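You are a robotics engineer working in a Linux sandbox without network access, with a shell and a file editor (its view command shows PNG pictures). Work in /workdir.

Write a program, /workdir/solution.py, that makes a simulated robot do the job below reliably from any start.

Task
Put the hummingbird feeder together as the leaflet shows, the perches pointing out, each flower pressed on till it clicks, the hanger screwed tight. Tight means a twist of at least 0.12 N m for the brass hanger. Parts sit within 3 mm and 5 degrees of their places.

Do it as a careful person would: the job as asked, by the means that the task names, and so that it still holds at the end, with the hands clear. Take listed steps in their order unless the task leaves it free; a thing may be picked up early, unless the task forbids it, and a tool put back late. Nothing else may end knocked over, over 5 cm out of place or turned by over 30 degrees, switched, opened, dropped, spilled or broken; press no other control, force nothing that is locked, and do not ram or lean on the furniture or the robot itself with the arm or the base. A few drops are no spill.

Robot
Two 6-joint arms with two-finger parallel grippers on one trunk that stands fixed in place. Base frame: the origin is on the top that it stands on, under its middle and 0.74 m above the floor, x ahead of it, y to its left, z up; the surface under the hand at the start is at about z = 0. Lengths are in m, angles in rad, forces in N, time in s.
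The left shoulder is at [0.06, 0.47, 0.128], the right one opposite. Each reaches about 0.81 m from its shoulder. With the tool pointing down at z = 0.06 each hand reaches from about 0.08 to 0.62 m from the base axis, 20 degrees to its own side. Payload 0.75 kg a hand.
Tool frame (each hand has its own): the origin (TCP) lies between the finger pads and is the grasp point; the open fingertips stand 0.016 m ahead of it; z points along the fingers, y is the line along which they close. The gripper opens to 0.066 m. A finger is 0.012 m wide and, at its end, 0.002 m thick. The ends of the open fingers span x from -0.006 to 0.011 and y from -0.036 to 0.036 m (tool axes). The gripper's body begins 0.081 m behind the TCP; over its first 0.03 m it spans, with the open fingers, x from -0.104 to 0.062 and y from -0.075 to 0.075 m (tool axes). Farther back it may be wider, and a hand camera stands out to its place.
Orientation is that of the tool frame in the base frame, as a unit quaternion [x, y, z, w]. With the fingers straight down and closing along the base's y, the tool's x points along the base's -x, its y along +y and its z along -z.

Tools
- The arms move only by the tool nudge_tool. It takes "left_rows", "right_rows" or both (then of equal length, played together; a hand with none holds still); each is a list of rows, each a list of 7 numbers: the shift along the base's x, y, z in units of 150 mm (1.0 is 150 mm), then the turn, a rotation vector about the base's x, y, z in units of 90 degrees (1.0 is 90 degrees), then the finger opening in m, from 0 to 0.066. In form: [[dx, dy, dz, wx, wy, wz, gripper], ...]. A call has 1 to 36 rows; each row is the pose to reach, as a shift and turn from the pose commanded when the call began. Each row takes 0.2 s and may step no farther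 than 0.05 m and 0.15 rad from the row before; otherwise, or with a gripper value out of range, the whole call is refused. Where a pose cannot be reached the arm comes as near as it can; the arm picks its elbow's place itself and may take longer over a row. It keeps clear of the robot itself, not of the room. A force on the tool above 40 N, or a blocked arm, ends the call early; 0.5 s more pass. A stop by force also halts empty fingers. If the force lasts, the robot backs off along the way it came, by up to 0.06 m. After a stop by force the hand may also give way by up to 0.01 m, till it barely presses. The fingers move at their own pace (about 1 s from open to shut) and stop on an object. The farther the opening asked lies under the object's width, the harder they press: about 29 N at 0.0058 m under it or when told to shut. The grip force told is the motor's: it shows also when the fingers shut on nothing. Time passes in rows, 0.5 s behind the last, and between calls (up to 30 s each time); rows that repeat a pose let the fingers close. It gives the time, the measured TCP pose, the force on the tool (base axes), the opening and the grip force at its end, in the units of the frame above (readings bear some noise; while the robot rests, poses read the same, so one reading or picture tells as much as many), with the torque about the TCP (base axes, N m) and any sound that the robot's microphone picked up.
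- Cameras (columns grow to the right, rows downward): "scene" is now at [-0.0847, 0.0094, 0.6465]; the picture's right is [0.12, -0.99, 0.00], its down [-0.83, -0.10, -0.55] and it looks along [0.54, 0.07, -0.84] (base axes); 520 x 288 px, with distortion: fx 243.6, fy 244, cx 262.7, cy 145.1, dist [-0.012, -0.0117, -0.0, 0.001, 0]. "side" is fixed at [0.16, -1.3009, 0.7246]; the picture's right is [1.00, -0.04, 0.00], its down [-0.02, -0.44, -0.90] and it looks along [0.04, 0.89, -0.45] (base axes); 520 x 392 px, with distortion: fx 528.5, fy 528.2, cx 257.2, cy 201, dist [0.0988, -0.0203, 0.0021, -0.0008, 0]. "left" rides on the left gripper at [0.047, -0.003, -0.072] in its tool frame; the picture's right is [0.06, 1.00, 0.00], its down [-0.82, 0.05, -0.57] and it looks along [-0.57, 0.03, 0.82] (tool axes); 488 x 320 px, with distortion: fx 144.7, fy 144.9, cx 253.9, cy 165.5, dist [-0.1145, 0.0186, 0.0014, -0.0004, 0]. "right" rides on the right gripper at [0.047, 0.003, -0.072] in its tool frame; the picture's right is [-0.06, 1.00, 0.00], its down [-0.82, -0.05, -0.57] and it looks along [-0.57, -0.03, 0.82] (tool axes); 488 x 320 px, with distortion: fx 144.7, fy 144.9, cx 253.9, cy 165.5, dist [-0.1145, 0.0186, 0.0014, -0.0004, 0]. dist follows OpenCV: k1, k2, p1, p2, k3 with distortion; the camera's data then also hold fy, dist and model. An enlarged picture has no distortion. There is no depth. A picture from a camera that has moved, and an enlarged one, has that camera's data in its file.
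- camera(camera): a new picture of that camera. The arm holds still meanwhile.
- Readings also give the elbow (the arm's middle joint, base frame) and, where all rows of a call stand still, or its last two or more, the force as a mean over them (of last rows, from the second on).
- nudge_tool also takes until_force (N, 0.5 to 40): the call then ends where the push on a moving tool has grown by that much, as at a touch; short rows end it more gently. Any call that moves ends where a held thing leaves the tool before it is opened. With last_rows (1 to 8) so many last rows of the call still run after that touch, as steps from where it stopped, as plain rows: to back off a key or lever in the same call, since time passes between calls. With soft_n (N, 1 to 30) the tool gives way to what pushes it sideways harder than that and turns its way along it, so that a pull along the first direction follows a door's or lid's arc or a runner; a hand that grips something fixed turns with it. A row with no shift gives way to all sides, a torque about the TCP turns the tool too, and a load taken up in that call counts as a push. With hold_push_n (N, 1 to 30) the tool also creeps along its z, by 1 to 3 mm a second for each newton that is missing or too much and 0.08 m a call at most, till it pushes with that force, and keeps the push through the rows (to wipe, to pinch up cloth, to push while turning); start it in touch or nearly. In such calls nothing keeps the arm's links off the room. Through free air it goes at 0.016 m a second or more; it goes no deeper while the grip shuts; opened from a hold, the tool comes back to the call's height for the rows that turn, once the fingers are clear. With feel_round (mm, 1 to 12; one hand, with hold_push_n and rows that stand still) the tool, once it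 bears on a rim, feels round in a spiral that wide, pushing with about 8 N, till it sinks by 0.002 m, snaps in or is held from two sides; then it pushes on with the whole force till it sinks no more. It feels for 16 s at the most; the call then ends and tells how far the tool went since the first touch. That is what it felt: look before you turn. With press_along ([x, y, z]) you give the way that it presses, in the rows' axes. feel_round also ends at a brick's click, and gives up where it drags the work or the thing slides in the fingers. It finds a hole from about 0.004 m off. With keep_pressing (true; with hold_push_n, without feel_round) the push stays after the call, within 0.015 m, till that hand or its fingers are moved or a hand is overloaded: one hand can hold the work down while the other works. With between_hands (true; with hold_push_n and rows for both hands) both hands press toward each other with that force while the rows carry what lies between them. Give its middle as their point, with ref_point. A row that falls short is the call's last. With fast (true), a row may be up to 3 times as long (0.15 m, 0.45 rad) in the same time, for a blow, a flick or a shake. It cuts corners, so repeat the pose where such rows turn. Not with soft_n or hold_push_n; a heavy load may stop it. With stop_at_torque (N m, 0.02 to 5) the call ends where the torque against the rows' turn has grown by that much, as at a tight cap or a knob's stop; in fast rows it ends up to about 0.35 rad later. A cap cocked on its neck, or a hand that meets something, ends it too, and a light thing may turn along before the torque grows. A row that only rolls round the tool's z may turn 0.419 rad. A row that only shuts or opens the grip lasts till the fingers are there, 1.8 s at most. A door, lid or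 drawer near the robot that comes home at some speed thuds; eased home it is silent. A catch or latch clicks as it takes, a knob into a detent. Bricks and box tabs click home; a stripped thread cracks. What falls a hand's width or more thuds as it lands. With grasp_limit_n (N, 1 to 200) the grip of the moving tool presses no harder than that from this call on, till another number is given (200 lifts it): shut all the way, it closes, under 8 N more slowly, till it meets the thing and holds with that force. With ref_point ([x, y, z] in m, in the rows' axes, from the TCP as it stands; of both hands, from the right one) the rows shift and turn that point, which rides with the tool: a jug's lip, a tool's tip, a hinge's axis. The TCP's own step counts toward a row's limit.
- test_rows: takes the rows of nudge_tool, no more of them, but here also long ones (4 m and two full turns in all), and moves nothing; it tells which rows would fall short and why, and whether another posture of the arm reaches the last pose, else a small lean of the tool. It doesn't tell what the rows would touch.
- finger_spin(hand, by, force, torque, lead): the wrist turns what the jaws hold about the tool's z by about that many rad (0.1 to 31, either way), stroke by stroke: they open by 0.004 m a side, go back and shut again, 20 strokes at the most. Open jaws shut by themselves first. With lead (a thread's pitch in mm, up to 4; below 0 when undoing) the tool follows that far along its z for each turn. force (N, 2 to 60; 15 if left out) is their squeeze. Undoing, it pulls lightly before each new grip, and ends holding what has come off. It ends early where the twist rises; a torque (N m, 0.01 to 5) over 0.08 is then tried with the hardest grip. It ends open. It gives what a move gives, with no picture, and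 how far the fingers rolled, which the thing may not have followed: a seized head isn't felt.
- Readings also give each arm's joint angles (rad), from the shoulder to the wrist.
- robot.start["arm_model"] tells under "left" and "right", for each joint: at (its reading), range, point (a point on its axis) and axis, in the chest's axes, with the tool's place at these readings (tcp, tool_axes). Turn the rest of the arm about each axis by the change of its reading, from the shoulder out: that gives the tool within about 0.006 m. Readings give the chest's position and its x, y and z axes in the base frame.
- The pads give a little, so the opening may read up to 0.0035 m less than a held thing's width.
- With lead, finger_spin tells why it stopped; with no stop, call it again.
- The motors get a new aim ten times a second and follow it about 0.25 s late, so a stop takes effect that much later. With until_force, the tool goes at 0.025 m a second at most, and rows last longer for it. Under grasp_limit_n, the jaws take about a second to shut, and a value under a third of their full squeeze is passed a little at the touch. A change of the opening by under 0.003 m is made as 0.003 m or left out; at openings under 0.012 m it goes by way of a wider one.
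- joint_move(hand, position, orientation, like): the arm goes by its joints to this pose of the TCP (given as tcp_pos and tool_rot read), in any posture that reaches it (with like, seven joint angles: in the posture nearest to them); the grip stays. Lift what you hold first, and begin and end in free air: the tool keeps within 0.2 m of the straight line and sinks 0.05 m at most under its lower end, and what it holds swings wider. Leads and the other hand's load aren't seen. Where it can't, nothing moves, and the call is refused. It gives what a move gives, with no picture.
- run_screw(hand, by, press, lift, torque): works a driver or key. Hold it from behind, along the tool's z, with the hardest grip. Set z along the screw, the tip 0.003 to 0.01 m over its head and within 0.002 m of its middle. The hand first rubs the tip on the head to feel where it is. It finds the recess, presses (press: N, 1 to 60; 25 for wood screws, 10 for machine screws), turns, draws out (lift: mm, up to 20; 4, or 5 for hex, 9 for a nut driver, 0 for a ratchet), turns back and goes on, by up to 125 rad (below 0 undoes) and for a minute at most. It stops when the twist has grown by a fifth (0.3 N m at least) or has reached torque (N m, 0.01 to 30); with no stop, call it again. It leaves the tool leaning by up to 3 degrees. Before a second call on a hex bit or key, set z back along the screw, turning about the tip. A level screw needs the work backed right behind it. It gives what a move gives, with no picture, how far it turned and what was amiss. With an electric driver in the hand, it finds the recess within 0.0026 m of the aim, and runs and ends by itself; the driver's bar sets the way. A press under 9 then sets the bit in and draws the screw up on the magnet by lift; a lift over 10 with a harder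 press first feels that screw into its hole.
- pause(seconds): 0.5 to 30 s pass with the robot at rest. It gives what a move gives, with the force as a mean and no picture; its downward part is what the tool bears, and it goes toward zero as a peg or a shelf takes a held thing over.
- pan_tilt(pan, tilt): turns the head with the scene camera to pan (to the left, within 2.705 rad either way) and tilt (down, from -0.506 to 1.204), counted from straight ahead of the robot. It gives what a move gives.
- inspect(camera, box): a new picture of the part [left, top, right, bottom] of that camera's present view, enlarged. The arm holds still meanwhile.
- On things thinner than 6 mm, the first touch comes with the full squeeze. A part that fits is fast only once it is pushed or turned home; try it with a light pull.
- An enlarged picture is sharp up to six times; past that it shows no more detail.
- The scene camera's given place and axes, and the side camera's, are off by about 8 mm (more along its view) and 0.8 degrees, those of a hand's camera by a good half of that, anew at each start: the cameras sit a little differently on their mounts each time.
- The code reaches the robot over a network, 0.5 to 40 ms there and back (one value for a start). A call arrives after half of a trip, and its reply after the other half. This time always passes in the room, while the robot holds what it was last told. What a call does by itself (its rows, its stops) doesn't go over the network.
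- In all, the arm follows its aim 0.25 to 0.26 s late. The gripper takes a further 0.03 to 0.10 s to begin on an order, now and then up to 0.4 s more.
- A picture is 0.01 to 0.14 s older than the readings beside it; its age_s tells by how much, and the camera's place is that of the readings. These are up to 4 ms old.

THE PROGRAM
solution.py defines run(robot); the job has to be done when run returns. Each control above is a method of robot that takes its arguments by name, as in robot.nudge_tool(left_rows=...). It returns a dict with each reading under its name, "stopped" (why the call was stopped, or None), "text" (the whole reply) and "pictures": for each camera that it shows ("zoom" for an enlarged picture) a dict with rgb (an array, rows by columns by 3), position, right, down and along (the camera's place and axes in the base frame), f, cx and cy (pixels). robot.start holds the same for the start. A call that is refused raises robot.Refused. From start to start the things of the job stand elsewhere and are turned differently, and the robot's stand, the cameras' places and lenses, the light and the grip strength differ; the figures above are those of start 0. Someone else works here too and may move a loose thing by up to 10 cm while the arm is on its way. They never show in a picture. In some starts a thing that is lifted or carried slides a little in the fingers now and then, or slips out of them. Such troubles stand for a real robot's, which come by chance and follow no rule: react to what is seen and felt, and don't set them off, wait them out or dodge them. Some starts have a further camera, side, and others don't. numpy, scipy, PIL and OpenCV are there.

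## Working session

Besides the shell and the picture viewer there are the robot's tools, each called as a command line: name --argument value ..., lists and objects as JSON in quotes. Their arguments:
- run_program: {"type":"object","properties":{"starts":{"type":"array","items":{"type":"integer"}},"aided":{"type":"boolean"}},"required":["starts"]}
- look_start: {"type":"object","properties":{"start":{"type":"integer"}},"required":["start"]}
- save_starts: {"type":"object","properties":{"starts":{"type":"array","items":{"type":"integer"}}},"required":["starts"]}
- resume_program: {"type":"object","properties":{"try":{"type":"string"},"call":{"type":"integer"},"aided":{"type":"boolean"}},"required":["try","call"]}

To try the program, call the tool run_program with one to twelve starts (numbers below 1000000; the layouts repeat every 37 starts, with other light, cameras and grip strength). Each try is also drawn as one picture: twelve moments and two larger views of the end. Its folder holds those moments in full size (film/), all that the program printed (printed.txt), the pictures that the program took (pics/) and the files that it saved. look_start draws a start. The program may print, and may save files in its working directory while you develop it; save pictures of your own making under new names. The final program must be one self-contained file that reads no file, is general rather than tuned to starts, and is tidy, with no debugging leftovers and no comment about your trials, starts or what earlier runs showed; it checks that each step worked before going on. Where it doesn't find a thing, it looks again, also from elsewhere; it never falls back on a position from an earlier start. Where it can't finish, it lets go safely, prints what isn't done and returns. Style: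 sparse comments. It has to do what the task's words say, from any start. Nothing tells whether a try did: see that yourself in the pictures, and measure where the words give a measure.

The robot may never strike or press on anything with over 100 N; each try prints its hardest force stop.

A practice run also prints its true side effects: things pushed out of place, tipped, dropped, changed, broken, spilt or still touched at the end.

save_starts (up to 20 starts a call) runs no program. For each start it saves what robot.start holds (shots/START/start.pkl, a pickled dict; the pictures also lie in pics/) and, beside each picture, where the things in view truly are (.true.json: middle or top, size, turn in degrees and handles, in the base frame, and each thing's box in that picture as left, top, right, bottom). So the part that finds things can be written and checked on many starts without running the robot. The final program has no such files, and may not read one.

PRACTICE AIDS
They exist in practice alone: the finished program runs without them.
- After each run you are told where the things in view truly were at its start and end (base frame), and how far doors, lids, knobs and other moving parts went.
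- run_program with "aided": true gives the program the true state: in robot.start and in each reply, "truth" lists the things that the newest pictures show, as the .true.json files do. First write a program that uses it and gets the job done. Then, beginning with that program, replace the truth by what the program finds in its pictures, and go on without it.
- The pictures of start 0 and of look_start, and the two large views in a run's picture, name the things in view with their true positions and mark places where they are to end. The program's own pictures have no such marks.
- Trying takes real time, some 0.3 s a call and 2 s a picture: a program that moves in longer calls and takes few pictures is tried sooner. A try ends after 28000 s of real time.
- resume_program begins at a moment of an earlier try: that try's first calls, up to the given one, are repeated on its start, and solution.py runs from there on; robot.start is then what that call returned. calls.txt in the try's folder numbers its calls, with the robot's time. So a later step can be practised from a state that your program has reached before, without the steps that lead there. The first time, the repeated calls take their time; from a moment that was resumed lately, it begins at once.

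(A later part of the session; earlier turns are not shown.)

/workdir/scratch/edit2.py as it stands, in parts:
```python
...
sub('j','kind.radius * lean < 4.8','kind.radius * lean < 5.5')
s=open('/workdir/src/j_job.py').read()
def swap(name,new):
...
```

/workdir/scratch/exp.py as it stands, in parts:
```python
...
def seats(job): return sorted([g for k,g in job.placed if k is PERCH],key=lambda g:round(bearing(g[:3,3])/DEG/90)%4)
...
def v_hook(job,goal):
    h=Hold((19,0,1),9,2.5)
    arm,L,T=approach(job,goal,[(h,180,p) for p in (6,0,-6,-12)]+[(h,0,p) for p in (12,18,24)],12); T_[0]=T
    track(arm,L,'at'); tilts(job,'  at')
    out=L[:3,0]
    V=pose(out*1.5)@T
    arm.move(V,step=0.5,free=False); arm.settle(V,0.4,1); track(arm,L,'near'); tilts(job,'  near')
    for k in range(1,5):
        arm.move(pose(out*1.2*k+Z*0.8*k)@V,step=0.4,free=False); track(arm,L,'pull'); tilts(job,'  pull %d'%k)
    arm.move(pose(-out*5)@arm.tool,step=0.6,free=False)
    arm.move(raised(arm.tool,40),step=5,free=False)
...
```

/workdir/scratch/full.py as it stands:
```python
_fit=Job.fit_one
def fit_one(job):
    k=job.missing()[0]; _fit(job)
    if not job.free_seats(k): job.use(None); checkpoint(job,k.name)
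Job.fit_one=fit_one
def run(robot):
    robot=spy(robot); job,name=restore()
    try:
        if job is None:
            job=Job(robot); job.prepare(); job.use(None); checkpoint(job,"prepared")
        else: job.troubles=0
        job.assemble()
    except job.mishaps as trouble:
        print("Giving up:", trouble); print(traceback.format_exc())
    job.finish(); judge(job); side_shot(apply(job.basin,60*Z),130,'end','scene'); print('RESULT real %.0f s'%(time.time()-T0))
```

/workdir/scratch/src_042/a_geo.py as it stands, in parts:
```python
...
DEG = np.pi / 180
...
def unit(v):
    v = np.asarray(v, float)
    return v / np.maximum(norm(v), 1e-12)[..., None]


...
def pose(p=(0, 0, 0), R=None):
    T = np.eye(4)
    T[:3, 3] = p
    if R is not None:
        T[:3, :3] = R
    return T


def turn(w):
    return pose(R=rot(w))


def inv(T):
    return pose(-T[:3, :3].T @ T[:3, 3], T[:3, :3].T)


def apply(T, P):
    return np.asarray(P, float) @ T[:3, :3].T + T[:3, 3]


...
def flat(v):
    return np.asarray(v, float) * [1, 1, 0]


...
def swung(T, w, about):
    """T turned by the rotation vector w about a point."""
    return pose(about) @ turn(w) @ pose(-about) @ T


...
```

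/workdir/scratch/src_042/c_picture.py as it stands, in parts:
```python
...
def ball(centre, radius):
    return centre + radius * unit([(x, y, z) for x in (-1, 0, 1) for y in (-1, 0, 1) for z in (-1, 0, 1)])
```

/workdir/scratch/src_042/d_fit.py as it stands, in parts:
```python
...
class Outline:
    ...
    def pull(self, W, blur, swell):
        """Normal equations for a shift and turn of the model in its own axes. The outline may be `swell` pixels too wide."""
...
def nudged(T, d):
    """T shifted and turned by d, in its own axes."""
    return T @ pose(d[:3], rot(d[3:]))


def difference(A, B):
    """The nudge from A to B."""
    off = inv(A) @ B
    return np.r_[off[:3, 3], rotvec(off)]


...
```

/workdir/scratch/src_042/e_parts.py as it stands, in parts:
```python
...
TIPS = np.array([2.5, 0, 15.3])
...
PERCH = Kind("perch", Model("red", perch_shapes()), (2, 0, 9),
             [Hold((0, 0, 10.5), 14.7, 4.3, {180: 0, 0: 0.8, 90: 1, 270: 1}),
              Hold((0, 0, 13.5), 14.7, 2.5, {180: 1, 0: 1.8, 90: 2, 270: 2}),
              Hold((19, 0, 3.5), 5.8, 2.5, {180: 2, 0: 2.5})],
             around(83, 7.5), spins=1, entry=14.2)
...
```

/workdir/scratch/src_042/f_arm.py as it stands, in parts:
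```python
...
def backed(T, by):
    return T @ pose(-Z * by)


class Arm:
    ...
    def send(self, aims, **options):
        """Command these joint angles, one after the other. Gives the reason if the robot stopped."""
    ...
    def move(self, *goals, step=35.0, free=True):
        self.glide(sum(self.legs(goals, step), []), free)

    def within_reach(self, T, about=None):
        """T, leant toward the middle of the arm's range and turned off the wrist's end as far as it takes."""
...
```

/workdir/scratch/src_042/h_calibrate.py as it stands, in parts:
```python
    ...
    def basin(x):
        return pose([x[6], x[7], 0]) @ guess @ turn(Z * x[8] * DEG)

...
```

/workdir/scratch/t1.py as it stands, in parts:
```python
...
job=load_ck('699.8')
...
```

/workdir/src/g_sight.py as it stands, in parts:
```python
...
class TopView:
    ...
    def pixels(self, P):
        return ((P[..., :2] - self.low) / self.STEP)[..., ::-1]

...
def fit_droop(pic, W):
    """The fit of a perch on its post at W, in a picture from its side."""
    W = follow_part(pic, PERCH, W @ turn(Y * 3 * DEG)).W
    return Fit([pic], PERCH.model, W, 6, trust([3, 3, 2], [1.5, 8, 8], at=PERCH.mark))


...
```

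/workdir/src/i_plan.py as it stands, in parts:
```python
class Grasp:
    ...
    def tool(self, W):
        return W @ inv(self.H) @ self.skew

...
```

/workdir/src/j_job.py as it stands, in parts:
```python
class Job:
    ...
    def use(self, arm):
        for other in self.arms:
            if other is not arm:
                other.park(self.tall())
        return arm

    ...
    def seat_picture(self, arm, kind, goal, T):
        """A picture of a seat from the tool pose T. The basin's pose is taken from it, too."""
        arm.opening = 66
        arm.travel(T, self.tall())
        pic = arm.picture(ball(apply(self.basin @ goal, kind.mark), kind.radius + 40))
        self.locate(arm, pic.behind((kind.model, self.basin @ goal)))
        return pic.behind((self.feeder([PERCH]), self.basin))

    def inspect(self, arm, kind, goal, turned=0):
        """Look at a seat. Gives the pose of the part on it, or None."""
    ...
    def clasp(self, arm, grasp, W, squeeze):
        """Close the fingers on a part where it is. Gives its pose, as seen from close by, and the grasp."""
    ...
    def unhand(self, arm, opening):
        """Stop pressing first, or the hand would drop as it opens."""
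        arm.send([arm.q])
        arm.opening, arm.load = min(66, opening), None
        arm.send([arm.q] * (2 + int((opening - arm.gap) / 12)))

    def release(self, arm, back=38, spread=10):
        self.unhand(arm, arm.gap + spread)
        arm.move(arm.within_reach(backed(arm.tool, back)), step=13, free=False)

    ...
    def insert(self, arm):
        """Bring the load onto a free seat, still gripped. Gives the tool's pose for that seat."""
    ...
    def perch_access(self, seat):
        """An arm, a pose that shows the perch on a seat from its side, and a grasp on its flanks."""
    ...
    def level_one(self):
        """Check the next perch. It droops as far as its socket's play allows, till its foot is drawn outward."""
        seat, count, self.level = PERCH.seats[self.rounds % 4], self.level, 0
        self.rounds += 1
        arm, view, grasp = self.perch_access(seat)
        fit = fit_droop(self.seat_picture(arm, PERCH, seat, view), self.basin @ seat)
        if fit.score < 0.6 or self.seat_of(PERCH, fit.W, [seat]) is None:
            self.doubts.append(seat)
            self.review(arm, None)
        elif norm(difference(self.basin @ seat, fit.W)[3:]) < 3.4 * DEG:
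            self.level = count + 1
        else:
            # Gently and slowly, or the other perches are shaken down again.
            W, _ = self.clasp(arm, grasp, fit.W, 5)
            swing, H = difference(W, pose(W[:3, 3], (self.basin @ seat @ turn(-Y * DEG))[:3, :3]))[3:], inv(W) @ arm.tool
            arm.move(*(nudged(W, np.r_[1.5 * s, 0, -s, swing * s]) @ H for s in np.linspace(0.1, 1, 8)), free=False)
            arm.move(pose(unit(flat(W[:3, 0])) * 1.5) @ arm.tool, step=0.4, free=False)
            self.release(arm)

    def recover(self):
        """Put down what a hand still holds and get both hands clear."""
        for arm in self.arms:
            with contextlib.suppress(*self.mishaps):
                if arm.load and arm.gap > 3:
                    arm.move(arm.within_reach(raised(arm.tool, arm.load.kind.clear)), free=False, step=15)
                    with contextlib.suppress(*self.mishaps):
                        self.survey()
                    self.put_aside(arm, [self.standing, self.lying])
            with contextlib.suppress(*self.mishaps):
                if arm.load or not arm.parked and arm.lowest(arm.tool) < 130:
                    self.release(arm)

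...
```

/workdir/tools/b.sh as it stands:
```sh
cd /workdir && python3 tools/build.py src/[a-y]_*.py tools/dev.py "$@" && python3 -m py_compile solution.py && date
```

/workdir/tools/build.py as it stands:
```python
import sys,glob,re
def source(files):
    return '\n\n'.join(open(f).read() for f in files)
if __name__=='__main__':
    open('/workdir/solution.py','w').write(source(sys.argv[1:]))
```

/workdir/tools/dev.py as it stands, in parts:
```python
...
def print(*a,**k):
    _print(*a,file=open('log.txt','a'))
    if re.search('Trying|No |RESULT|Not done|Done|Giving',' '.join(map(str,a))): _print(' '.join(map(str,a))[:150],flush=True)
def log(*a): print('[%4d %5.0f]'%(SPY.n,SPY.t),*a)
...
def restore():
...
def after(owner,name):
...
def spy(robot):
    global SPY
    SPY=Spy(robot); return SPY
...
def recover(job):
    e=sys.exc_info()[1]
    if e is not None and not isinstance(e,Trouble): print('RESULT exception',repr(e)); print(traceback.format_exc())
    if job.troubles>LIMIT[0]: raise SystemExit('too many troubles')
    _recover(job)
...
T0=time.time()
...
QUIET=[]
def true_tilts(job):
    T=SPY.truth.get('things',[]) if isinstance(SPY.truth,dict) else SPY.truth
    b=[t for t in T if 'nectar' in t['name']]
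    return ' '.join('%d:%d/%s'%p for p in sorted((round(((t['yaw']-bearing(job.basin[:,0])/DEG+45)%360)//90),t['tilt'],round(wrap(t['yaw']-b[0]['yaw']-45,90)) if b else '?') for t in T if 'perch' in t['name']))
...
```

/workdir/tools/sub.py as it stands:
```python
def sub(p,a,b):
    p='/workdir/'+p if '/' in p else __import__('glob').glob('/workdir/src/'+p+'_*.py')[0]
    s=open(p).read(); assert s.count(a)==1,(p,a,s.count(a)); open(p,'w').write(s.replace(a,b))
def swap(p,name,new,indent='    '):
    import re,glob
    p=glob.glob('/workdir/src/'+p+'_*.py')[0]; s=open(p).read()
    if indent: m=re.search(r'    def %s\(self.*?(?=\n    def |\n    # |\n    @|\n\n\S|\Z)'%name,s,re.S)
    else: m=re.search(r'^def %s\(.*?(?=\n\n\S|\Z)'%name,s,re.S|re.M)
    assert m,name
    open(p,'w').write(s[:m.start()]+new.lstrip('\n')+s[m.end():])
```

```bash
cd /workdir && cp -r src scratch/src_047 && cat > scratch/lev2.py <<'EOF'
def tilts(job,tag):
    uv=job.eye.pixels(ball(job.basin[:3,3],130))
    SPY.inspect(camera='scene',box=[int(v) for v in np.r_[uv.min(0),uv.max(0)].clip(0,[520,288,520,288])])
    b=[t for t in SPY.truth if 'nectar' in t['name']]
    log('   TILTS',tag,true_tilts(job),b and (b[0]['centre'][:2],b[0]['yaw']))
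def track(arm,L,T0,tag): log('   ',tag,apply(inv(L),apply(arm.tool,TIPS)),difference(T0,arm.tool)[3:]/DEG,'F',arm.force,'gap %.1f'%arm.gap)
def manoeuvre(job,n,over,out,down,after):
    seat=PERCH.seats[n]; job.rounds=n+1
    arm,view,grasp=job.perch_access(seat)
    fit=fit_droop(job.seat_picture(arm,PERCH,seat,view),job.basin@seat)
    W,_=job.clasp(arm,grasp,fit.W,5); T0=arm.tool
    log('    wanted tips',apply(inv(W),apply(grasp.tool(W),TIPS))); track(arm,W,T0,'gripped'); tilts(job,'gripped')
    swing,H=difference(W,pose(W[:3,3],(job.basin@seat@turn(-Y*over*DEG))[:3,:3]))[3:],inv(W)@arm.tool
    top=14*Z
    arm.move(*(W@pose(top+s*np.array([out,0,-down]))@turn(swing*s)@pose(-top)@H for s in np.linspace(0.1,1,8)),free=False)
    track(arm,W,T0,'swung'); tilts(job,'swung')
    if after is not None:
        arm.move(pose(unit(flat(W[:3,0]))*after[0]-Z*after[1])@arm.tool,step=0.4,free=False); track(arm,W,T0,'after')
    job.unhand(arm,arm.gap+10); track(arm,W,T0,'open'); tilts(job,'open')
    arm.move(arm.within_reach(backed(arm.tool,38)),step=13,free=False)
def run(robot):
    robot=spy(robot); job,name=restore(); QUIET.append(1)
    for variant in VARIANTS:
        log('VARIANT',variant)
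        for n in range(4):
            try: manoeuvre(job,n,*variant)
            except Trouble as e: print('RESULT',e); job.recover()
    job.use(None); tilts(job,'end')
EOF
cat > scratch/v.py <<'EOF'
VARIANTS=[(4,1,1.5,None),(4,0.5,1,(1,1))]
EOF
sh tools/b.sh scratch/lev2.py scratch/v.py
```

```text
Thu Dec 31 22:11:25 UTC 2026
```

resume_program --try "042_start23" --call 897 --aided true

```text
start 23: the program ran to its end; ended at 1275 s after 177 calls; force stops 0; side effects: none; picture: runs/048_start23/film.png
truly, at the start (base frame, m): nectar basin middle [0.237, 0.012, 0.047], turned -10.0 degrees; feeder perch middle [0.157, 0.197, 0.015], turned -137.0 degrees; feeder perch middle [0.211, 0.354, 0.018], turned 107.0 degrees; feeder perch middle [0.268, 0.193, 0.018], turned 90.0 degrees; feeder perch middle [0.265, 0.285, 0.018], turned -77.0 degrees; basin gasket middle [0.391, 0.214, 0.015], turned -90.0 degrees; feeder cover middle [0.399, -0.351, 0.026], turned 108.0 degrees; bee guard middle [0.269, -0.156, 0.023], turned 128.0 degrees; bee guard middle [0.341, -0.13, 0.013], turned -128.0 degrees; bee guard middle [0.265, -0.275, 0.024], turned -90.0 degrees; bee guard middle [0.265, -0.325, 0.024], turned -90.0 degrees; ant moat middle [0.355, 0.332, 0.023], turned -90.0 degrees; feeder flower middle [0.206, -0.211, 0.021], turned -126.0 degrees; feeder flower middle [0.142, -0.181, 0.011], turned 103.0 degrees; feeder flower middle [0.234, -0.377, 0.011], turned 165.0 degrees; feeder flower middle [0.103, -0.299, 0.011], turned -46.0 degrees
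truly, at the end (base frame, m): nectar basin middle [0.173, 0.01, 0.047], turned 6.0 degrees; feeder perch middle [0.112, -0.065, 0.016], turned -129.0 degrees; feeder perch middle [0.234, 0.085, 0.016], turned 51.0 degrees; feeder perch middle [0.248, -0.051, 0.016], turned -39.0 degrees; feeder perch middle [0.099, 0.072, 0.016], turned 140.0 degrees; feeder cover middle [0.173, 0.01, 0.043], turned 96.0 degrees; bee guard middle [0.202, 0.045, 0.042], turned 122.0 degrees; bee guard middle [0.137, 0.039, 0.042], turned -103.0 degrees; bee guard middle [0.209, -0.019, 0.042], turned -150.0 degrees; bee guard middle [0.145, -0.026, 0.042], turned 8.0 degrees; ant moat middle [0.173, 0.01, 0.073], turned -91.0 degrees; feeder flower middle [0.144, -0.025, 0.048], turned 30.0 degrees; feeder flower middle [0.209, -0.019, 0.048], turned 96.0 degrees; feeder flower middle [0.138, 0.039, 0.048], turned -130.0 degrees; feeder flower middle [0.202, 0.046, 0.048], turned -78.0 degrees; brass hanger middle [0.173, 0.01, 0.124], turned 103.0 degrees
```

```bash
cd /workdir && grep -vE "HANGER|  feeder|CHECK" runs/048*/log.txt | cut -c1-170 | head -130
```

```text
restore /workdir/scratch/ck/1055.1_0.264_0.5644_0.1988.pkl 0.00024494897427829084
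[ 899  1057] VARIANT (4, 1, 1.5, None)
[ 899  1057] access 0 right view side -90 tilt 30 hold [ 0.   0.  10.5] side 180 tilt 12 tests 0
[ 901  1061]   follow perch #2 score 0.97/0.92 share 0.94 [-0.1  1.2  0.7  0.7  2.1 -0. ]
[ 901  1061]   DROOP 0 #3 score 0.98/0.92 share 0.97 [-0.1  1.   1.   0.9  5.4  0. ] TRUE 0:5/0 1:5/0 2:5/0 3:5/0
[ 903  1067]   follow perch #4 score 0.99/0.96 share 0.85 [ 0.2  0.3  0.3  0.2 -1.2 -0.1]
[ 907  1072]     wanted tips [-0.9 -0.   6.3]
[ 907  1072]     gripped [-2.1 -0.9  4.8] [0. 0. 0.] F [ 1.6 -0.2  1.3] gap 14.6
[ 908  1072]    TILTS gripped 0:4/0 1:5/0 2:5/0 3:5/0 ([0.174, 0.01], 6.0)
[ 909  1075]     swung [-1.4 -1.3  4.4] [ 1.  -7.9  0. ] F [-3.3 -7.8  1.8] gap 14.6
[ 910  1075]    TILTS swung 0:4/0 1:5/0 2:5/0 3:5/0 ([0.174, 0.01], 6.0)
[ 912  1076]     open [-2.1 -1.2  4.5] [ 1.1 -7.7  0.1] F [ 0.8  2.9 -0.7] gap 24.7
[ 913  1076]    TILTS open 0:4/-1 1:5/0 2:5/0 3:5/0 ([0.174, 0.01], 6.0)
[ 915  1081] access 1 left view side 90 tilt 30 hold [ 0.   0.  10.5] side -180 tilt 13 tests 0
[ 917  1085]   follow perch #6 score 0.99/0.85 share 0.96 [-0.  -0.6  0.9 -0.5  0.9  1.1]
[ 917  1085]   DROOP 1 #7 score 0.99/0.80 share 1.00 [-0.  -0.1  1.4 -0.6  4.2  0.9] TRUE 0:4/-1 1:5/0 2:5/0 3:5/0
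[ 919  1092]   follow perch #8 score 0.93/0.92 share 0.81 [-0.3  1.5  0.6  0.4  0.9 -0.6]
[ 923  1097]     wanted tips [-0.9  0.   6.3]
[ 923  1097]     gripped [-0.6  0.2  4.6] [ 0.  0. -0.] F [ 0.5 -0.6  3.3] gap 14.6
[ 924  1097]    TILTS gripped 0:4/-1 1:4/0 2:5/0 3:5/0 ([0.174, 0.01], 6.0)
[ 925  1100]     swung [-0.7  0.1  4.3] [ 0.1 -8.8  0.3] F [-1.8  3.5  1.6] gap 14.6
[ 926  1100]    TILTS swung 0:4/-1 1:5/0 2:5/0 3:5/0 ([0.174, 0.01], 6.0)
[ 928  1101]     open [-1.1  0.2  4.4] [ 0.  -8.7  0.2] F [ 0.2  0.  -0.3] gap 24.7
[ 929  1101]    TILTS open 0:4/-1 1:1/0 2:5/0 3:5/0 ([0.174, 0.01], 6.0)
[ 937  1103] access 2 left view side -90 tilt 30 hold [ 0.   0.  10.5] side -0 tilt 24 tests 7
[ 940  1112]   follow perch #10 score 1.00/0.83 share 0.96 [-0.5  1.   0.6  0.4  1.9  0. ]
[ 940  1112]   DROOP 2 #11 score 1.00/0.83 share 0.99 [-0.5  0.7  1.   0.5  5.1  0.1] TRUE 0:4/-1 1:1/0 2:5/0 3:5/0
[ 944  1119]   follow perch #12 score 0.99/0.97 share 1.00 [ 0.2 -2.  -0.1 -0.4 -0.5 -0.3]
[ 948  1125]     wanted tips [-1.7 -0.   6.6]
[ 948  1125]     gripped [-3.2  1.   7. ] [ 0.  0. -0.] F [-0.5  3.2  2.4] gap 14.6
[ 949  1125]    TILTS gripped 0:4/0 1:1/0 2:5/0 3:5/0 ([0.174, 0.01], 6.0)
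[ 950  1127]     swung [-3.2  0.2  6.1] [-0.2  8.5 -0.3] F [1.  3.2 0.5] gap 14.6
[ 951  1127]    TILTS swung 0:4/0 1:1/0 2:4/0 3:5/0 ([0.174, 0.01], 6.0)
[ 953  1129]     open [-3.2  0.2  6.2] [-0.2  8.5 -0.3] F [ 0.  -1.4 -0.2] gap 24.7
[ 954  1129]    TILTS open 0:4/0 1:1/0 2:5/-1 3:5/0 ([0.174, 0.01], 6.0)
[ 963  1134] access 3 right view side 90 tilt 30 hold [ 0.   0.  10.5] side -0 tilt 24 tests 15
[ 966  1141]   follow perch #14 score 0.98/0.76 share 0.95 [-0.3 -0.9  0.7 -0.1  1.2  0.2]
[ 966  1141]   DROOP 3 #15 score 0.98/0.72 share 1.00 [-0.3 -0.7  1.  -0.2  4.4  0.2] TRUE 0:4/0 1:1/0 2:5/-1 3:5/0
[ 970  1149]   follow perch #16 score 0.99/0.78 share 1.00 [ 0.1 -0.3 -0.1 -0.2  0.  -0.2]
[ 975  1155]     wanted tips [-1.7  0.   6.6]
[ 975  1155]     gripped [-2.1 -1.1  5. ] [ 0.  0. -0.] F [-1.  -2.2  2.8] gap 14.6
[ 976  1155]    TILTS gripped 0:4/-1 1:1/0 2:5/-1 3:3/0 ([0.174, 0.01], 6.0)
[ 977  1158]     swung [-1.9 -1.2  4.5] [ 0.5  8.3 -0.1] F [-1.9 -5.9  3.6] gap 14.6
[ 978  1158]    TILTS swung 0:4/-1 1:1/0 2:5/-1 3:3/0 ([0.174, 0.01], 6.0)
[ 980  1159]     open [-0.4 -0.2  4.2] [0.7 8.7 0.1] F [ 0.3 -4.2 -0.7] gap 24.7
[ 981  1159]    TILTS open 0:4/-1 1:1/0 2:5/-1 3:1/0 ([0.174, 0.01], 6.0)
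[ 982  1161] VARIANT (4, 0.5, 1, (1, 1))
[ 982  1161] access 0 right view side -90 tilt 30 hold [ 0.   0.  10.5] side 180 tilt 11 tests 16
[ 986  1164]   follow perch #18 score 0.99/0.83 share 0.91 [-0.1  1.   0.3  0.5  0.5 -0.2]
[ 986  1164]   DROOP 0 #19 score 0.99/0.82 share 0.93 [-0.1  0.9  0.4  0.6  3.6 -0.2] TRUE 0:4/-1 1:1/0 2:5/-1 3:1/0
[ 988  1171]   follow perch #20 score 0.96/0.91 share 0.84 [ 0.2  0.4  0.9  0.2 -0.5  0. ]
[ 993  1177]     wanted tips [-0.9 -0.   6.3]
[ 993  1177]     gripped [-1.7 -1.5  5.7] [ 0. -0. -0.] F [ 0.  -1.1  3.4] gap 14.6
[ 994  1177]    TILTS gripped 0:3/-1 1:1/0 2:5/-1 3:2/0 ([0.174, 0.01], 6.0)
[ 995  1179]     swung [-1.6 -1.6  5.5] [ 0.8 -6.8 -0. ] F [-3.  -6.   1.7] gap 14.6
[ 996  1179]    TILTS swung 0:4/0 1:1/0 2:5/0 3:2/0 ([0.174, 0.01], 5.0)
[ 997  1180]     after [-1.3 -1.6  5.1] [ 0.8 -6.8 -0.1] F [0.4 3.6 4.4] gap 14.6
[ 999  1182]     open [-1.6 -2.1  5.2] [ 0.9 -6.7  0. ] F [-0.1 -0.9 -0.9] gap 24.7
[1000  1182]    TILTS open 0:2/0 1:1/0 2:5/0 3:2/0 ([0.174, 0.01], 5.0)
[1002  1187] access 1 left view side 90 tilt 30 hold [ 0.   0.  10.5] side 180 tilt 12 tests 17
[1004  1191]   follow perch #22 score 0.99/0.85 share 0.92 [ 0.5  0.1  0.5 -0.6 -2.   0.3]
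[1004  1191]   DROOP 1 #23 score 0.99/0.84 share 0.93 [ 0.5  0.3  0.7 -0.5  1.   0.4] TRUE 0:2/0 1:1/0 2:5/0 3:2/0
[1006  1200]   follow perch #24 score 0.92/0.90 share 0.83 [-0.5  1.5  0.9  0.5  0.6 -0.4]
[1009  1204]     wanted tips [-0.9  0.   6.3]
[1009  1204]     gripped [-1.9  0.4  5.4] [ 0.  0. -0.] F [-0.8  1.2  3.2] gap 14.6
[1010  1204]    TILTS gripped 0:2/0 1:1/-1 2:5/0 3:2/0 ([0.173, 0.011], 6.0)
[1011  1206]     swung [-2.3  0.3  5.4] [ 0.2 -5.2 -0.1] F [-1.9  5.5  2.7] gap 14.6
[1012  1206]    TILTS swung 0:2/0 1:4/0 2:5/0 3:2/0 ([0.173, 0.011], 6.0)
[1013  1208]     after [-1.8  0.5  4.2] [ 0.4 -5.2  0. ] F [-0.6 -1.6  5.1] gap 14.6
[1015  1210]     open [-2.9 -0.3  4. ] [ 0.6 -5.   0. ] F [-0.1 -1.2 -0.4] gap 24.7
[1016  1210]    TILTS open 0:2/0 1:3/-1 2:5/0 3:2/0 ([0.173, 0.011], 6.0)
[1024  1211] access 2 left view side -90 tilt 30 hold [ 0.   0.  10.5] side -0 tilt 24 tests 24
[1027  1220]   follow perch #26 score 1.00/0.88 share 0.96 [-0.5  0.5  0.7  0.4  1.9  0.2]
[1027  1220]   DROOP 2 #27 score 0.99/0.88 share 0.99 [-0.5  0.3  1.1  0.5  5.2  0.2] TRUE 0:2/0 1:3/-1 2:5/0 3:2/0
[1031  1227]   follow perch #28 score 0.99/0.89 share 1.00 [-0.2 -1.4 -0.2  0.  -0.5 -0.6]
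[1035  1233]     wanted tips [-1.7  0.   6.6]
[1035  1233]     gripped [-2.   0.6  5.5] [ 0. -0. -0.] F [-0.3  5.  -0.8] gap 14.6
[1036  1233]    TILTS gripped 0:2/0 1:4/0 2:5/0 3:2/0 ([0.173, 0.01], 6.0)
[1037  1235]     swung [-2.  -0.1  4.8] [-0.6  8.3 -0.1] F [0.1 2.  1.3] gap 14.6
[1038  1235]    TILTS swung 0:2/0 1:4/0 2:3/0 3:2/0 ([0.173, 0.01], 6.0)
[1039  1237]     after [-2.2 -0.1  4.7] [-0.6  8.   0. ] F [ 0.5 -0.7  6. ] gap 14.6
[1041  1238]     open [-2.   0.2  4.8] [-0.6  8.   0. ] F [-0.1 -1.4 -0.2] gap 24.7
[1042  1238]    TILTS open 0:2/0 1:4/0 2:1/-1 3:2/0 ([0.173, 0.01], 6.0)
[1051  1243] access 3 right view side 90 tilt 30 hold [ 0.   0.  10.5] side -0 tilt 24 tests 32
[1054  1251]   follow perch #30 score 0.99/0.81 share 0.92 [ 0.1 -0.6  0.1 -0.1 -1.5  0.1]
[1054  1251]   DROOP 3 #31 score 0.99/0.81 share 0.92 [ 0.1 -0.5  0.2 -0.1  1.4  0.2] TRUE 0:2/0 1:4/0 2:1/-1 3:2/0
[1058  1259]   follow perch #32 score 0.99/0.76 share 1.00 [ 0.1 -0.5 -0.6 -0.4 -0.3 -0.1]
[1063  1265]     wanted tips [-1.7 -0.   6.6]
[1063  1265]     gripped [-1.7 -0.1  5.9] [-0. -0.  0.] F [-0.2 -5.6 -0.3] gap 14.6
[1064  1265]    TILTS gripped 0:2/0 1:4/0 2:1/-1 3:2/0 ([0.173, 0.01], 6.0)
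[1065  1267]     swung [-1.7 -0.3  6.1] [ 0.3  5.  -0. ] F [ 0.3 -4.8  0.8] gap 14.6
[1066  1267]    TILTS swung 0:2/0 1:4/0 2:1/-1 3:3/0 ([0.173, 0.01], 6.0)
[1067  1269]     after [-1.5 -0.2  5. ] [ 0.5  4.8 -0. ] F [0.4 1.9 5.3] gap 14.8
[1069  1270]     open [-1.3 -0.2  4.9] [ 0.3  4.9 -0.3] F [-0.2  1.1  0.3] gap 24.7
[1070  1270]    TILTS open 0:2/0 1:4/0 2:1/-1 3:1/0 ([0.173, 0.01], 6.0)
[1074  1276]    TILTS end 0:2/0 1:4/0 2:1/-1 3:1/0 ([0.173, 0.01], 6.0)
```

```bash
cd /workdir && python3 - <<'EOF'
s=open('scratch/lev2.py').read()
s=s.replace("    job.unhand(arm,arm.gap+10); track","    arm.opening=24; arm.send([arm.aim]*2); track")
s=s.replace("; tilts(job,'gripped')","").replace("; tilts(job,'swung')","")
s=s.replace("step=0.4,free=False)","step=0.6,free=False)")
open('scratch/lev2.py','w').write(s)
EOF
cat > scratch/v.py <<'EOF'
VARIANTS=[(2,0.5,0.5,(3,0)),(1,1,0,(2,0.5)),(3,3,0.5,None)]
EOF
sh tools/b.sh scratch/lev2.py scratch/v.py
```

```text
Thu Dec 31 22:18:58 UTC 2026
```

resume_program --try "042_start23" --call 897 --aided true

```text
start 23: the program ran to its end; ended at 1407 s after 242 calls; force stops 0; side effects: none; picture: runs/049_start23/film.png
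truly, at the start (base frame, m): nectar basin middle [0.237, 0.012, 0.047], turned -10.0 degrees; feeder perch middle [0.157, 0.197, 0.015], turned -137.0 degrees; feeder perch middle [0.211, 0.354, 0.018], turned 107.0 degrees; feeder perch middle [0.268, 0.193, 0.018], turned 90.0 degrees; feeder perch middle [0.265, 0.285, 0.018], turned -77.0 degrees; basin gasket middle [0.391, 0.214, 0.015], turned -90.0 degrees; feeder cover middle [0.399, -0.351, 0.026], turned 108.0 degrees; bee guard middle [0.269, -0.156, 0.023], turned 128.0 degrees; bee guard middle [0.341, -0.13, 0.013], turned -128.0 degrees; bee guard middle [0.265, -0.275, 0.024], turned -90.0 degrees; bee guard middle [0.265, -0.325, 0.024], turned -90.0 degrees; ant moat middle [0.355, 0.332, 0.023], turned -90.0 degrees; feeder flower middle [0.206, -0.211, 0.021], turned -126.0 degrees; feeder flower middle [0.142, -0.181, 0.011], turned 103.0 degrees; feeder flower middle [0.234, -0.377, 0.011], turned 165.0 degrees; feeder flower middle [0.103, -0.299, 0.011], turned -46.0 degrees
truly, at the end (base frame, m): nectar basin middle [0.171, 0.014, 0.047], turned 6.0 degrees; feeder perch middle [0.111, -0.062, 0.016], turned -128.0 degrees; feeder perch middle [0.231, 0.089, 0.016], turned 51.0 degrees; feeder perch middle [0.246, -0.047, 0.016], turned -39.0 degrees; feeder perch middle [0.096, 0.074, 0.016], turned 142.0 degrees; feeder cover middle [0.171, 0.013, 0.043], turned 96.0 degrees; bee guard middle [0.2, 0.049, 0.042], turned 123.0 degrees; bee guard middle [0.135, 0.042, 0.042], turned -102.0 degrees; bee guard middle [0.207, -0.015, 0.042], turned -149.0 degrees; bee guard middle [0.143, -0.023, 0.042], turned 8.0 degrees; ant moat middle [0.171, 0.013, 0.073], turned -90.0 degrees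; feeder flower middle [0.142, -0.022, 0.048], turned 31.0 degrees; feeder flower middle [0.207, -0.015, 0.048], turned 97.0 degrees; feeder flower middle [0.135, 0.042, 0.048], turned -129.0 degrees; feeder flower middle [0.2, 0.05, 0.048], turned -78.0 degrees; brass hanger middle [0.171, 0.014, 0.124], turned 104.0 degrees
```

```bash
cd /workdir && grep -vE "HANGER|  feeder|CHECK|follow|access" runs/049*/log.txt | cut -c1-150 | head -130
```

```text
restore /workdir/scratch/ck/1055.1_0.264_0.5644_0.1988.pkl 0.00024494897427829084
[ 899  1057] VARIANT (2, 0.5, 0.5, (3, 0))
[ 901  1061]   DROOP 0 #3 score 0.97/0.90 share 0.95 [-0.1  0.9  0.8  1.2  4.9 -0.2] TRUE 0:5/0 1:5/0 2:5/0 3:5/0
[ 908  1073]     wanted tips [-0.9 -0.   6.3]
[ 908  1073]     gripped [-1.4 -0.7  4.5] [-0.  0. -0.] F [ 0.5 -0.5  3.3] gap 14.6
[ 909  1075]     swung [-1.  -0.9  4.2] [ 1.2 -6.5  0.4] F [-3.3 -6.3 -0.2] gap 14.6
[ 910  1077]     after [-1.1 -1.5  4.5] [ 1.5 -6.2  0.1] F [ 0.2  5.2 -2.7] gap 14.6
[ 911  1078]     open [ 2.1 -0.7  4.6] [ 1.4 -6.4  0.2] F [ 1.7  4.  -1.7] gap 24.7
[ 912  1078]    TILTS open 0:3/-1 1:5/0 2:5/0 3:5/0 ([0.174, 0.01], 6.0)
[ 916  1087]   DROOP 1 #7 score 1.00/0.76 share 1.00 [-0.1 -0.   1.8 -0.6  4.7  0.5] TRUE 0:3/-1 1:5/0 2:5/0 3:5/0
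[ 923  1099]     wanted tips [-0.9  0.   6.3]
[ 923  1099]     gripped [-1.5  1.4  4.8] [-0. -0. -0.] F [-0.6  0.8  3.6] gap 14.6
[ 924  1102]     swung [-1.7  1.7  4. ] [ 0.2 -5.9 -0. ] F [-2.5  4.8  1.4] gap 14.6
[ 925  1103]     after [-0.2  4.   4.6] [-0.4 -6.1  0.8] F [ 2.3 -8.7 -1.3] gap 14.6
[ 926  1104]     open [2.9 3.4 4.4] [-0.2 -6.6  0.9] F [ 2.3 -5.  -1.5] gap 24.7
[ 927  1104]    TILTS open 0:4/0 1:1/-2 2:5/0 3:5/0 ([0.174, 0.013], 7.0)
[ 938  1114]   DROOP 2 #11 score 0.99/0.88 share 0.99 [-0.4  0.6  1.3  0.5  5.1  0. ] TRUE 0:4/0 1:1/-2 2:5/0 3:5/0
[ 948  1130]     wanted tips [-1.7  0.   6.6]
[ 948  1130]     gripped [-2.2 -0.2  5.8] [-0. -0.  0.] F [-0.1  3.1  0.2] gap 14.6
[ 949  1132]     swung [-2.1 -0.5  5.2] [ 0.1  6.  -0.1] F [-0.2  2.4  0.3] gap 14.6
[ 950  1134]     after [-0.4 -2.4  6.1] [-0.2  5.9 -0.1] F [ 1.9 -7.3 -2.4] gap 14.6
[ 951  1135]     open [ 2.  -1.5  6. ] [-0.2  5.9 -0.2] F [ 0.2 -5.  -2.5] gap 24.7
[ 952  1135]    TILTS open 0:4/0 1:1/-1 2:2/1 3:5/0 ([0.173, 0.014], 6.0)
[ 964  1147]   DROOP 3 #15 score 0.99/0.80 share 1.00 [-0.4 -0.4  1.1 -0.4  5.   0. ] TRUE 0:4/0 1:1/-1 2:2/1 3:5/0
[ 971  1161]     wanted tips [-1.7 -0.   6.6]
[ 971  1161]     gripped [-3.  -0.3  6.4] [ 0.  0. -0.] F [-0.1 -5.4  0.4] gap 14.6
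[ 972  1163]     swung [-2.8  0.2  6.1] [0.6 5.8 0. ] F [-0.3 -3.4 -0.1] gap 14.6
[ 973  1165]     after [-1.5  0.4  6.3] [ 0.9  5.7 -0. ] F [ 1.1  7.2 -2.2] gap 14.6
[ 974  1166]     open [ 0.2 -0.   6.5] [0.7 5.7 0.4] F [ 0.   5.2 -2.3] gap 24.7
[ 975  1166]    TILTS open 0:5/0 1:2/-1 2:2/1 3:1/0 ([0.172, 0.013], 6.0)
[ 976  1167] VARIANT (1, 1, 0, (2, 0.5))
[ 981  1176]   DROOP 0 #19 score 1.00/0.87 share 0.94 [-0.4 -1.1  0.5 -0.9  4.2  0.3] TRUE 0:5/0 1:2/-1 2:2/1 3:1/0
[ 988  1194]     wanted tips [-0.9  0.   6.3]
[ 988  1194]     gripped [-1.7 -0.2  6.4] [ 0.  0. -0.] F [-1.4 -3.7  2.4] gap 14.6
[ 989  1196]     swung [-1.5 -0.7  6.1] [ 0.1 -5.7 -0.1] F [-2.5 -6.2 -1.2] gap 14.6
[ 990  1198]     after [-1.5 -0.5  6. ] [-0.1 -5.9 -0.3] F [-0.2  3.2  4. ] gap 14.6
[ 991  1199]     open [ 1.  -0.5  5.4] [ 0.1 -6.1 -0.2] F [0.2 1.1 2.3] gap 24.7
[ 992  1199]    TILTS open 0:2/0 1:2/-1 2:3/1 3:1/0 ([0.172, 0.013], 6.0)
[ 996  1208]   DROOP 1 #23 score 0.98/0.90 share 0.93 [ 0.4  0.2  0.6 -0.5  1.1 -0.4] TRUE 0:2/0 1:2/-1 2:3/1 3:1/0
[1004  1223]     wanted tips [-0.9  0.   6.3]
[1004  1223]     gripped [-1.7 -0.1  5.7] [ 0. -0. -0.] F [-0.2  1.5  2.7] gap 14.6
[1005  1225]     swung [-1.6  0.   5.8] [-0. -3. -1.] F [-1.7  3.1  0. ] gap 14.6
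[1006  1226]     after [-1.6 -0.4  5.6] [ 0.3 -3.1 -0.6] F [ 1.6 -8.2 -1.9] gap 14.6
[1007  1227]     open [ 1.2 -0.9  5. ] [ 0.3 -3.3 -0.6] F [ 2.  -6.3 -2.3] gap 24.7
[1008  1227]    TILTS open 0:2/0 1:0/0 2:3/1 3:1/0 ([0.172, 0.013], 6.0)
[1019  1237]   DROOP 2 #27 score 0.98/0.92 share 0.94 [ 0.  -0.1  0.7  0.3  2.6  0.7] TRUE 0:2/0 1:0/0 2:3/1 3:1/0
[1027  1250]     wanted tips [-1.7  0.   6.6]
[1027  1250]     gripped [-2.9  0.7  7.1] [ 0.  0. -0.] F [-0.4  2.   0.8] gap 14.6
[1028  1253]     swung [-2.8  0.6  7.1] [-0.1  3.1  0.2] F [-0.4  4.3  0.7] gap 14.6
[1029  1254]     after [-2.7  0.3  7. ] [0.  3.  0.2] F [ 1.4 -5.6 -2.5] gap 14.6
[1030  1255]     open [-1.2  0.6  7.1] [-0.1  3.1  0.2] F [ 1.1 -3.1 -2.6] gap 23.8
[1031  1255]    TILTS open 0:2/0 1:0/0 2:0/0 3:1/0 ([0.172, 0.013], 6.0)
[1043  1267]   DROOP 3 #31 score 0.97/0.74 share 0.92 [ 0.2 -0.1 -0.1  0.   0.1  0.1] TRUE 0:2/0 1:0/0 2:0/0 3:1/0
[1053  1282]     wanted tips [-1.7 -0.   6.6]
[1053  1282]     gripped [-3.5 -0.6  6.9] [ 0.  0. -0.] F [-0.9 -5.5  1.8] gap 14.6
[1054  1284]     swung [-3.  -0.6  6.8] [ 0.7  0.7 -0.3] F [ 0.2 -4.1  1.1] gap 14.6
[1055  1285]     after [-2.8 -0.8  7.4] [ 0.6  0.5 -0.3] F [ 1.2  6.2 -1.1] gap 14.6
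[1056  1286]     open [-1.2 -1.5  7.2] [ 0.8  0.7 -0.1] F [ 0.4  4.2 -1.6] gap 24.7
[1057  1286]    TILTS open 0:2/0 1:0/0 2:0/0 3:3/0 ([0.172, 0.013], 6.0)
[1058  1288] VARIANT (3, 3, 0.5, None)
[1063  1297]   DROOP 0 #35 score 0.99/0.83 share 0.92 [-0.  -0.5  0.2 -1.1  1.8  0.3] TRUE 0:2/0 1:0/0 2:0/0 3:3/0
[1070  1314]     wanted tips [-0.9  0.   6.3]
[1070  1314]     gripped [-2.3 -1.   5.8] [-0.  0. -0.] F [0.9 2.3 3.5] gap 14.6
[1071  1317]     swung [-2.5 -1.6  5.9] [ 0.3 -5.3 -0.3] F [-3.1 -4.3 -0.5] gap 14.6
[1072  1318]     open [-1.6  0.1  5.8] [-0.  -5.7 -0. ] F [0.2 1.  0.8] gap 23.8
[1073  1318]    TILTS open 0:5/0 1:0/0 2:0/0 3:3/0 ([0.172, 0.013], 6.0)
[1077  1327]   DROOP 1 #39 score 1.00/0.85 share 0.92 [ 0.6  0.   0.3 -0.5 -0.2  0. ] TRUE 0:5/0 1:0/0 2:0/0 3:3/0
[1083  1339]     wanted tips [-0.9  0.   6.3]
[1083  1339]     gripped [-1.7  0.7  6.1] [ 0. -0. -0.] F [-0.2  0.9  2.9] gap 14.6
[1084  1341]     swung [-1.3  0.7  5.8] [ 0.  -3.4  0. ] F [-0.1  1.3  2.3] gap 14.6
[1085  1342]     open [-0.5 -0.7  5.7] [ 0.4 -3.5  0.2] F [ 0.5 -0.3  0.6] gap 23.8
[1086  1342]    TILTS open 0:5/0 1:0/-1 2:1/0 3:4/0 ([0.172, 0.014], 7.0)
[1098  1354]   DROOP 2 #43 score 0.97/0.90 share 0.92 [0.3 0.4 0.1 0.4 0.8 0.2] TRUE 0:5/0 1:0/-1 2:1/0 3:4/0
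[1108  1369]     wanted tips [-1.7  0.   6.6]
[1108  1369]     gripped [-1.2 -0.8  4.9] [-0.  0. -0.] F [-1.2  0.6  3. ] gap 14.6
[1109  1371]     swung [-0.9 -0.9  5. ] [ 0.1  2.9 -0.4] F [1.2 2.1 0.1] gap 14.6
[1110  1372]     open [ 1.4 -0.9  4.5] [ 0.1  3.7 -0.6] F [0.6 4.1 0. ] gap 24.7
[1111  1372]    TILTS open 0:5/0 1:0/0 2:0/1 3:4/0 ([0.171, 0.014], 6.0)
[1124  1385]   DROOP 3 #47 score 0.97/0.81 share 0.94 [-0.2 -0.6  0.6 -0.2  3.2 -0. ] TRUE 0:5/0 1:0/0 2:0/1 3:4/0
[1132  1398]     wanted tips [-1.7  0.   6.6]
[1132  1398]     gripped [-3.3 -0.4  6.8] [ 0. -0.  0.] F [-0.7 -2.8  1.8] gap 14.8
[1133  1401]     swung [-2.2  0.9  7.3] [0.  5.6 0. ] F [ 1.7 -2.9  0.5] gap 14.6
[1134  1402]     open [-0.2  2.   5.7] [0.5 6.4 0.1] F [ 0.3 -6.1  1.2] gap 23.8
[1135  1402]    TILTS open 0:5/0 1:1/0 2:0/1 3:4/1 ([0.171, 0.014], 6.0)
[1139  1407]    TILTS end 0:5/0 1:1/0 2:0/1 3:4/1 ([0.171, 0.014], 6.0)
```

```bash
cd /workdir && python3 - <<'EOF'
import sys; sys.path.insert(0,'tools')
from sub import *
sub('j','''            arm.move(*(nudged(W, np.r_[1.5 * s, 0, -s, swing * s]) @ H for s in np.linspace(0.1, 1, 8)), free=False)
            arm.move(pose(unit(flat(W[:3, 0])) * 1.5) @ arm.tool, step=0.4, free=False)
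            self.release(arm)
''','''            arm.move(*(swung(pose(X * s), swing * s, 14 * Z) for s in np.linspace(0.1, 1, 8)), free=False)
''') if 0 else None
old=open('src/j_job.py').read()
a=old.index("            # Gently and slowly"); b=old.index("    def recover(self):")
new='''            # Gently and slowly, or the other perches are shaken down again. The jaws open while they still pull.
            W, _ = self.clasp(arm, grasp, fit.W, 5)
            swing, H = difference(W, pose(W[:3, 3], (self.basin @ seat @ turn(-Y * DEG))[:3, :3]))[3:], inv(W) @ arm.tool
            arm.move(*(W @ swung(pose(X * s), swing * s, 14 * Z) @ H for s in np.linspace(0.1, 1, 8)), free=False)
            arm.move(pose(unit(flat(W[:3, 0])) * 2.2 - Z) @ arm.tool, step=0.6, free=False)
            arm.opening = 24
            arm.send([arm.aim] * 2)
            arm.move(arm.within_reach(backed(arm.tool, 38)), step=13, free=False)

'''
open('src/j_job.py','w').write(old[:a]+new+old[b:])
EOF
sed -n '/def level_one/,/def recover/p' src/j_job.py; sh tools/b.sh scratch/full.py
```

```text
    def level_one(self):
        """Check the next perch. It droops as far as its socket's play allows, till its foot is drawn outward."""
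        seat, count, self.level = PERCH.seats[self.rounds % 4], self.level, 0
        self.rounds += 1
        arm, view, grasp = self.perch_access(seat)
        fit = fit_droop(self.seat_picture(arm, PERCH, seat, view), self.basin @ seat)
        if fit.score < 0.6 or self.seat_of(PERCH, fit.W, [seat]) is None:
            self.doubts.append(seat)
            self.review(arm, None)
        elif norm(difference(self.basin @ seat, fit.W)[3:]) < 3.4 * DEG:
            self.level = count + 1
        else:
            # Gently and slowly, or the other perches are shaken down again. The jaws open while they still pull.
            W, _ = self.clasp(arm, grasp, fit.W, 5)
            swing, H = difference(W, pose(W[:3, 3], (self.basin @ seat @ turn(-Y * DEG))[:3, :3]))[3:], inv(W) @ arm.tool
            arm.move(*(W @ swung(pose(X * s), swing * s, 14 * Z) @ H for s in np.linspace(0.1, 1, 8)), free=False)
            arm.move(pose(unit(flat(W[:3, 0])) * 2.2 - Z) @ arm.tool, step=0.6, free=False)
            arm.opening = 24
            arm.send([arm.aim] * 2)
            arm.move(arm.within_reach(backed(arm.tool, 38)), step=13, free=False)

    def recover(self):
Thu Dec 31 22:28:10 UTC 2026
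```

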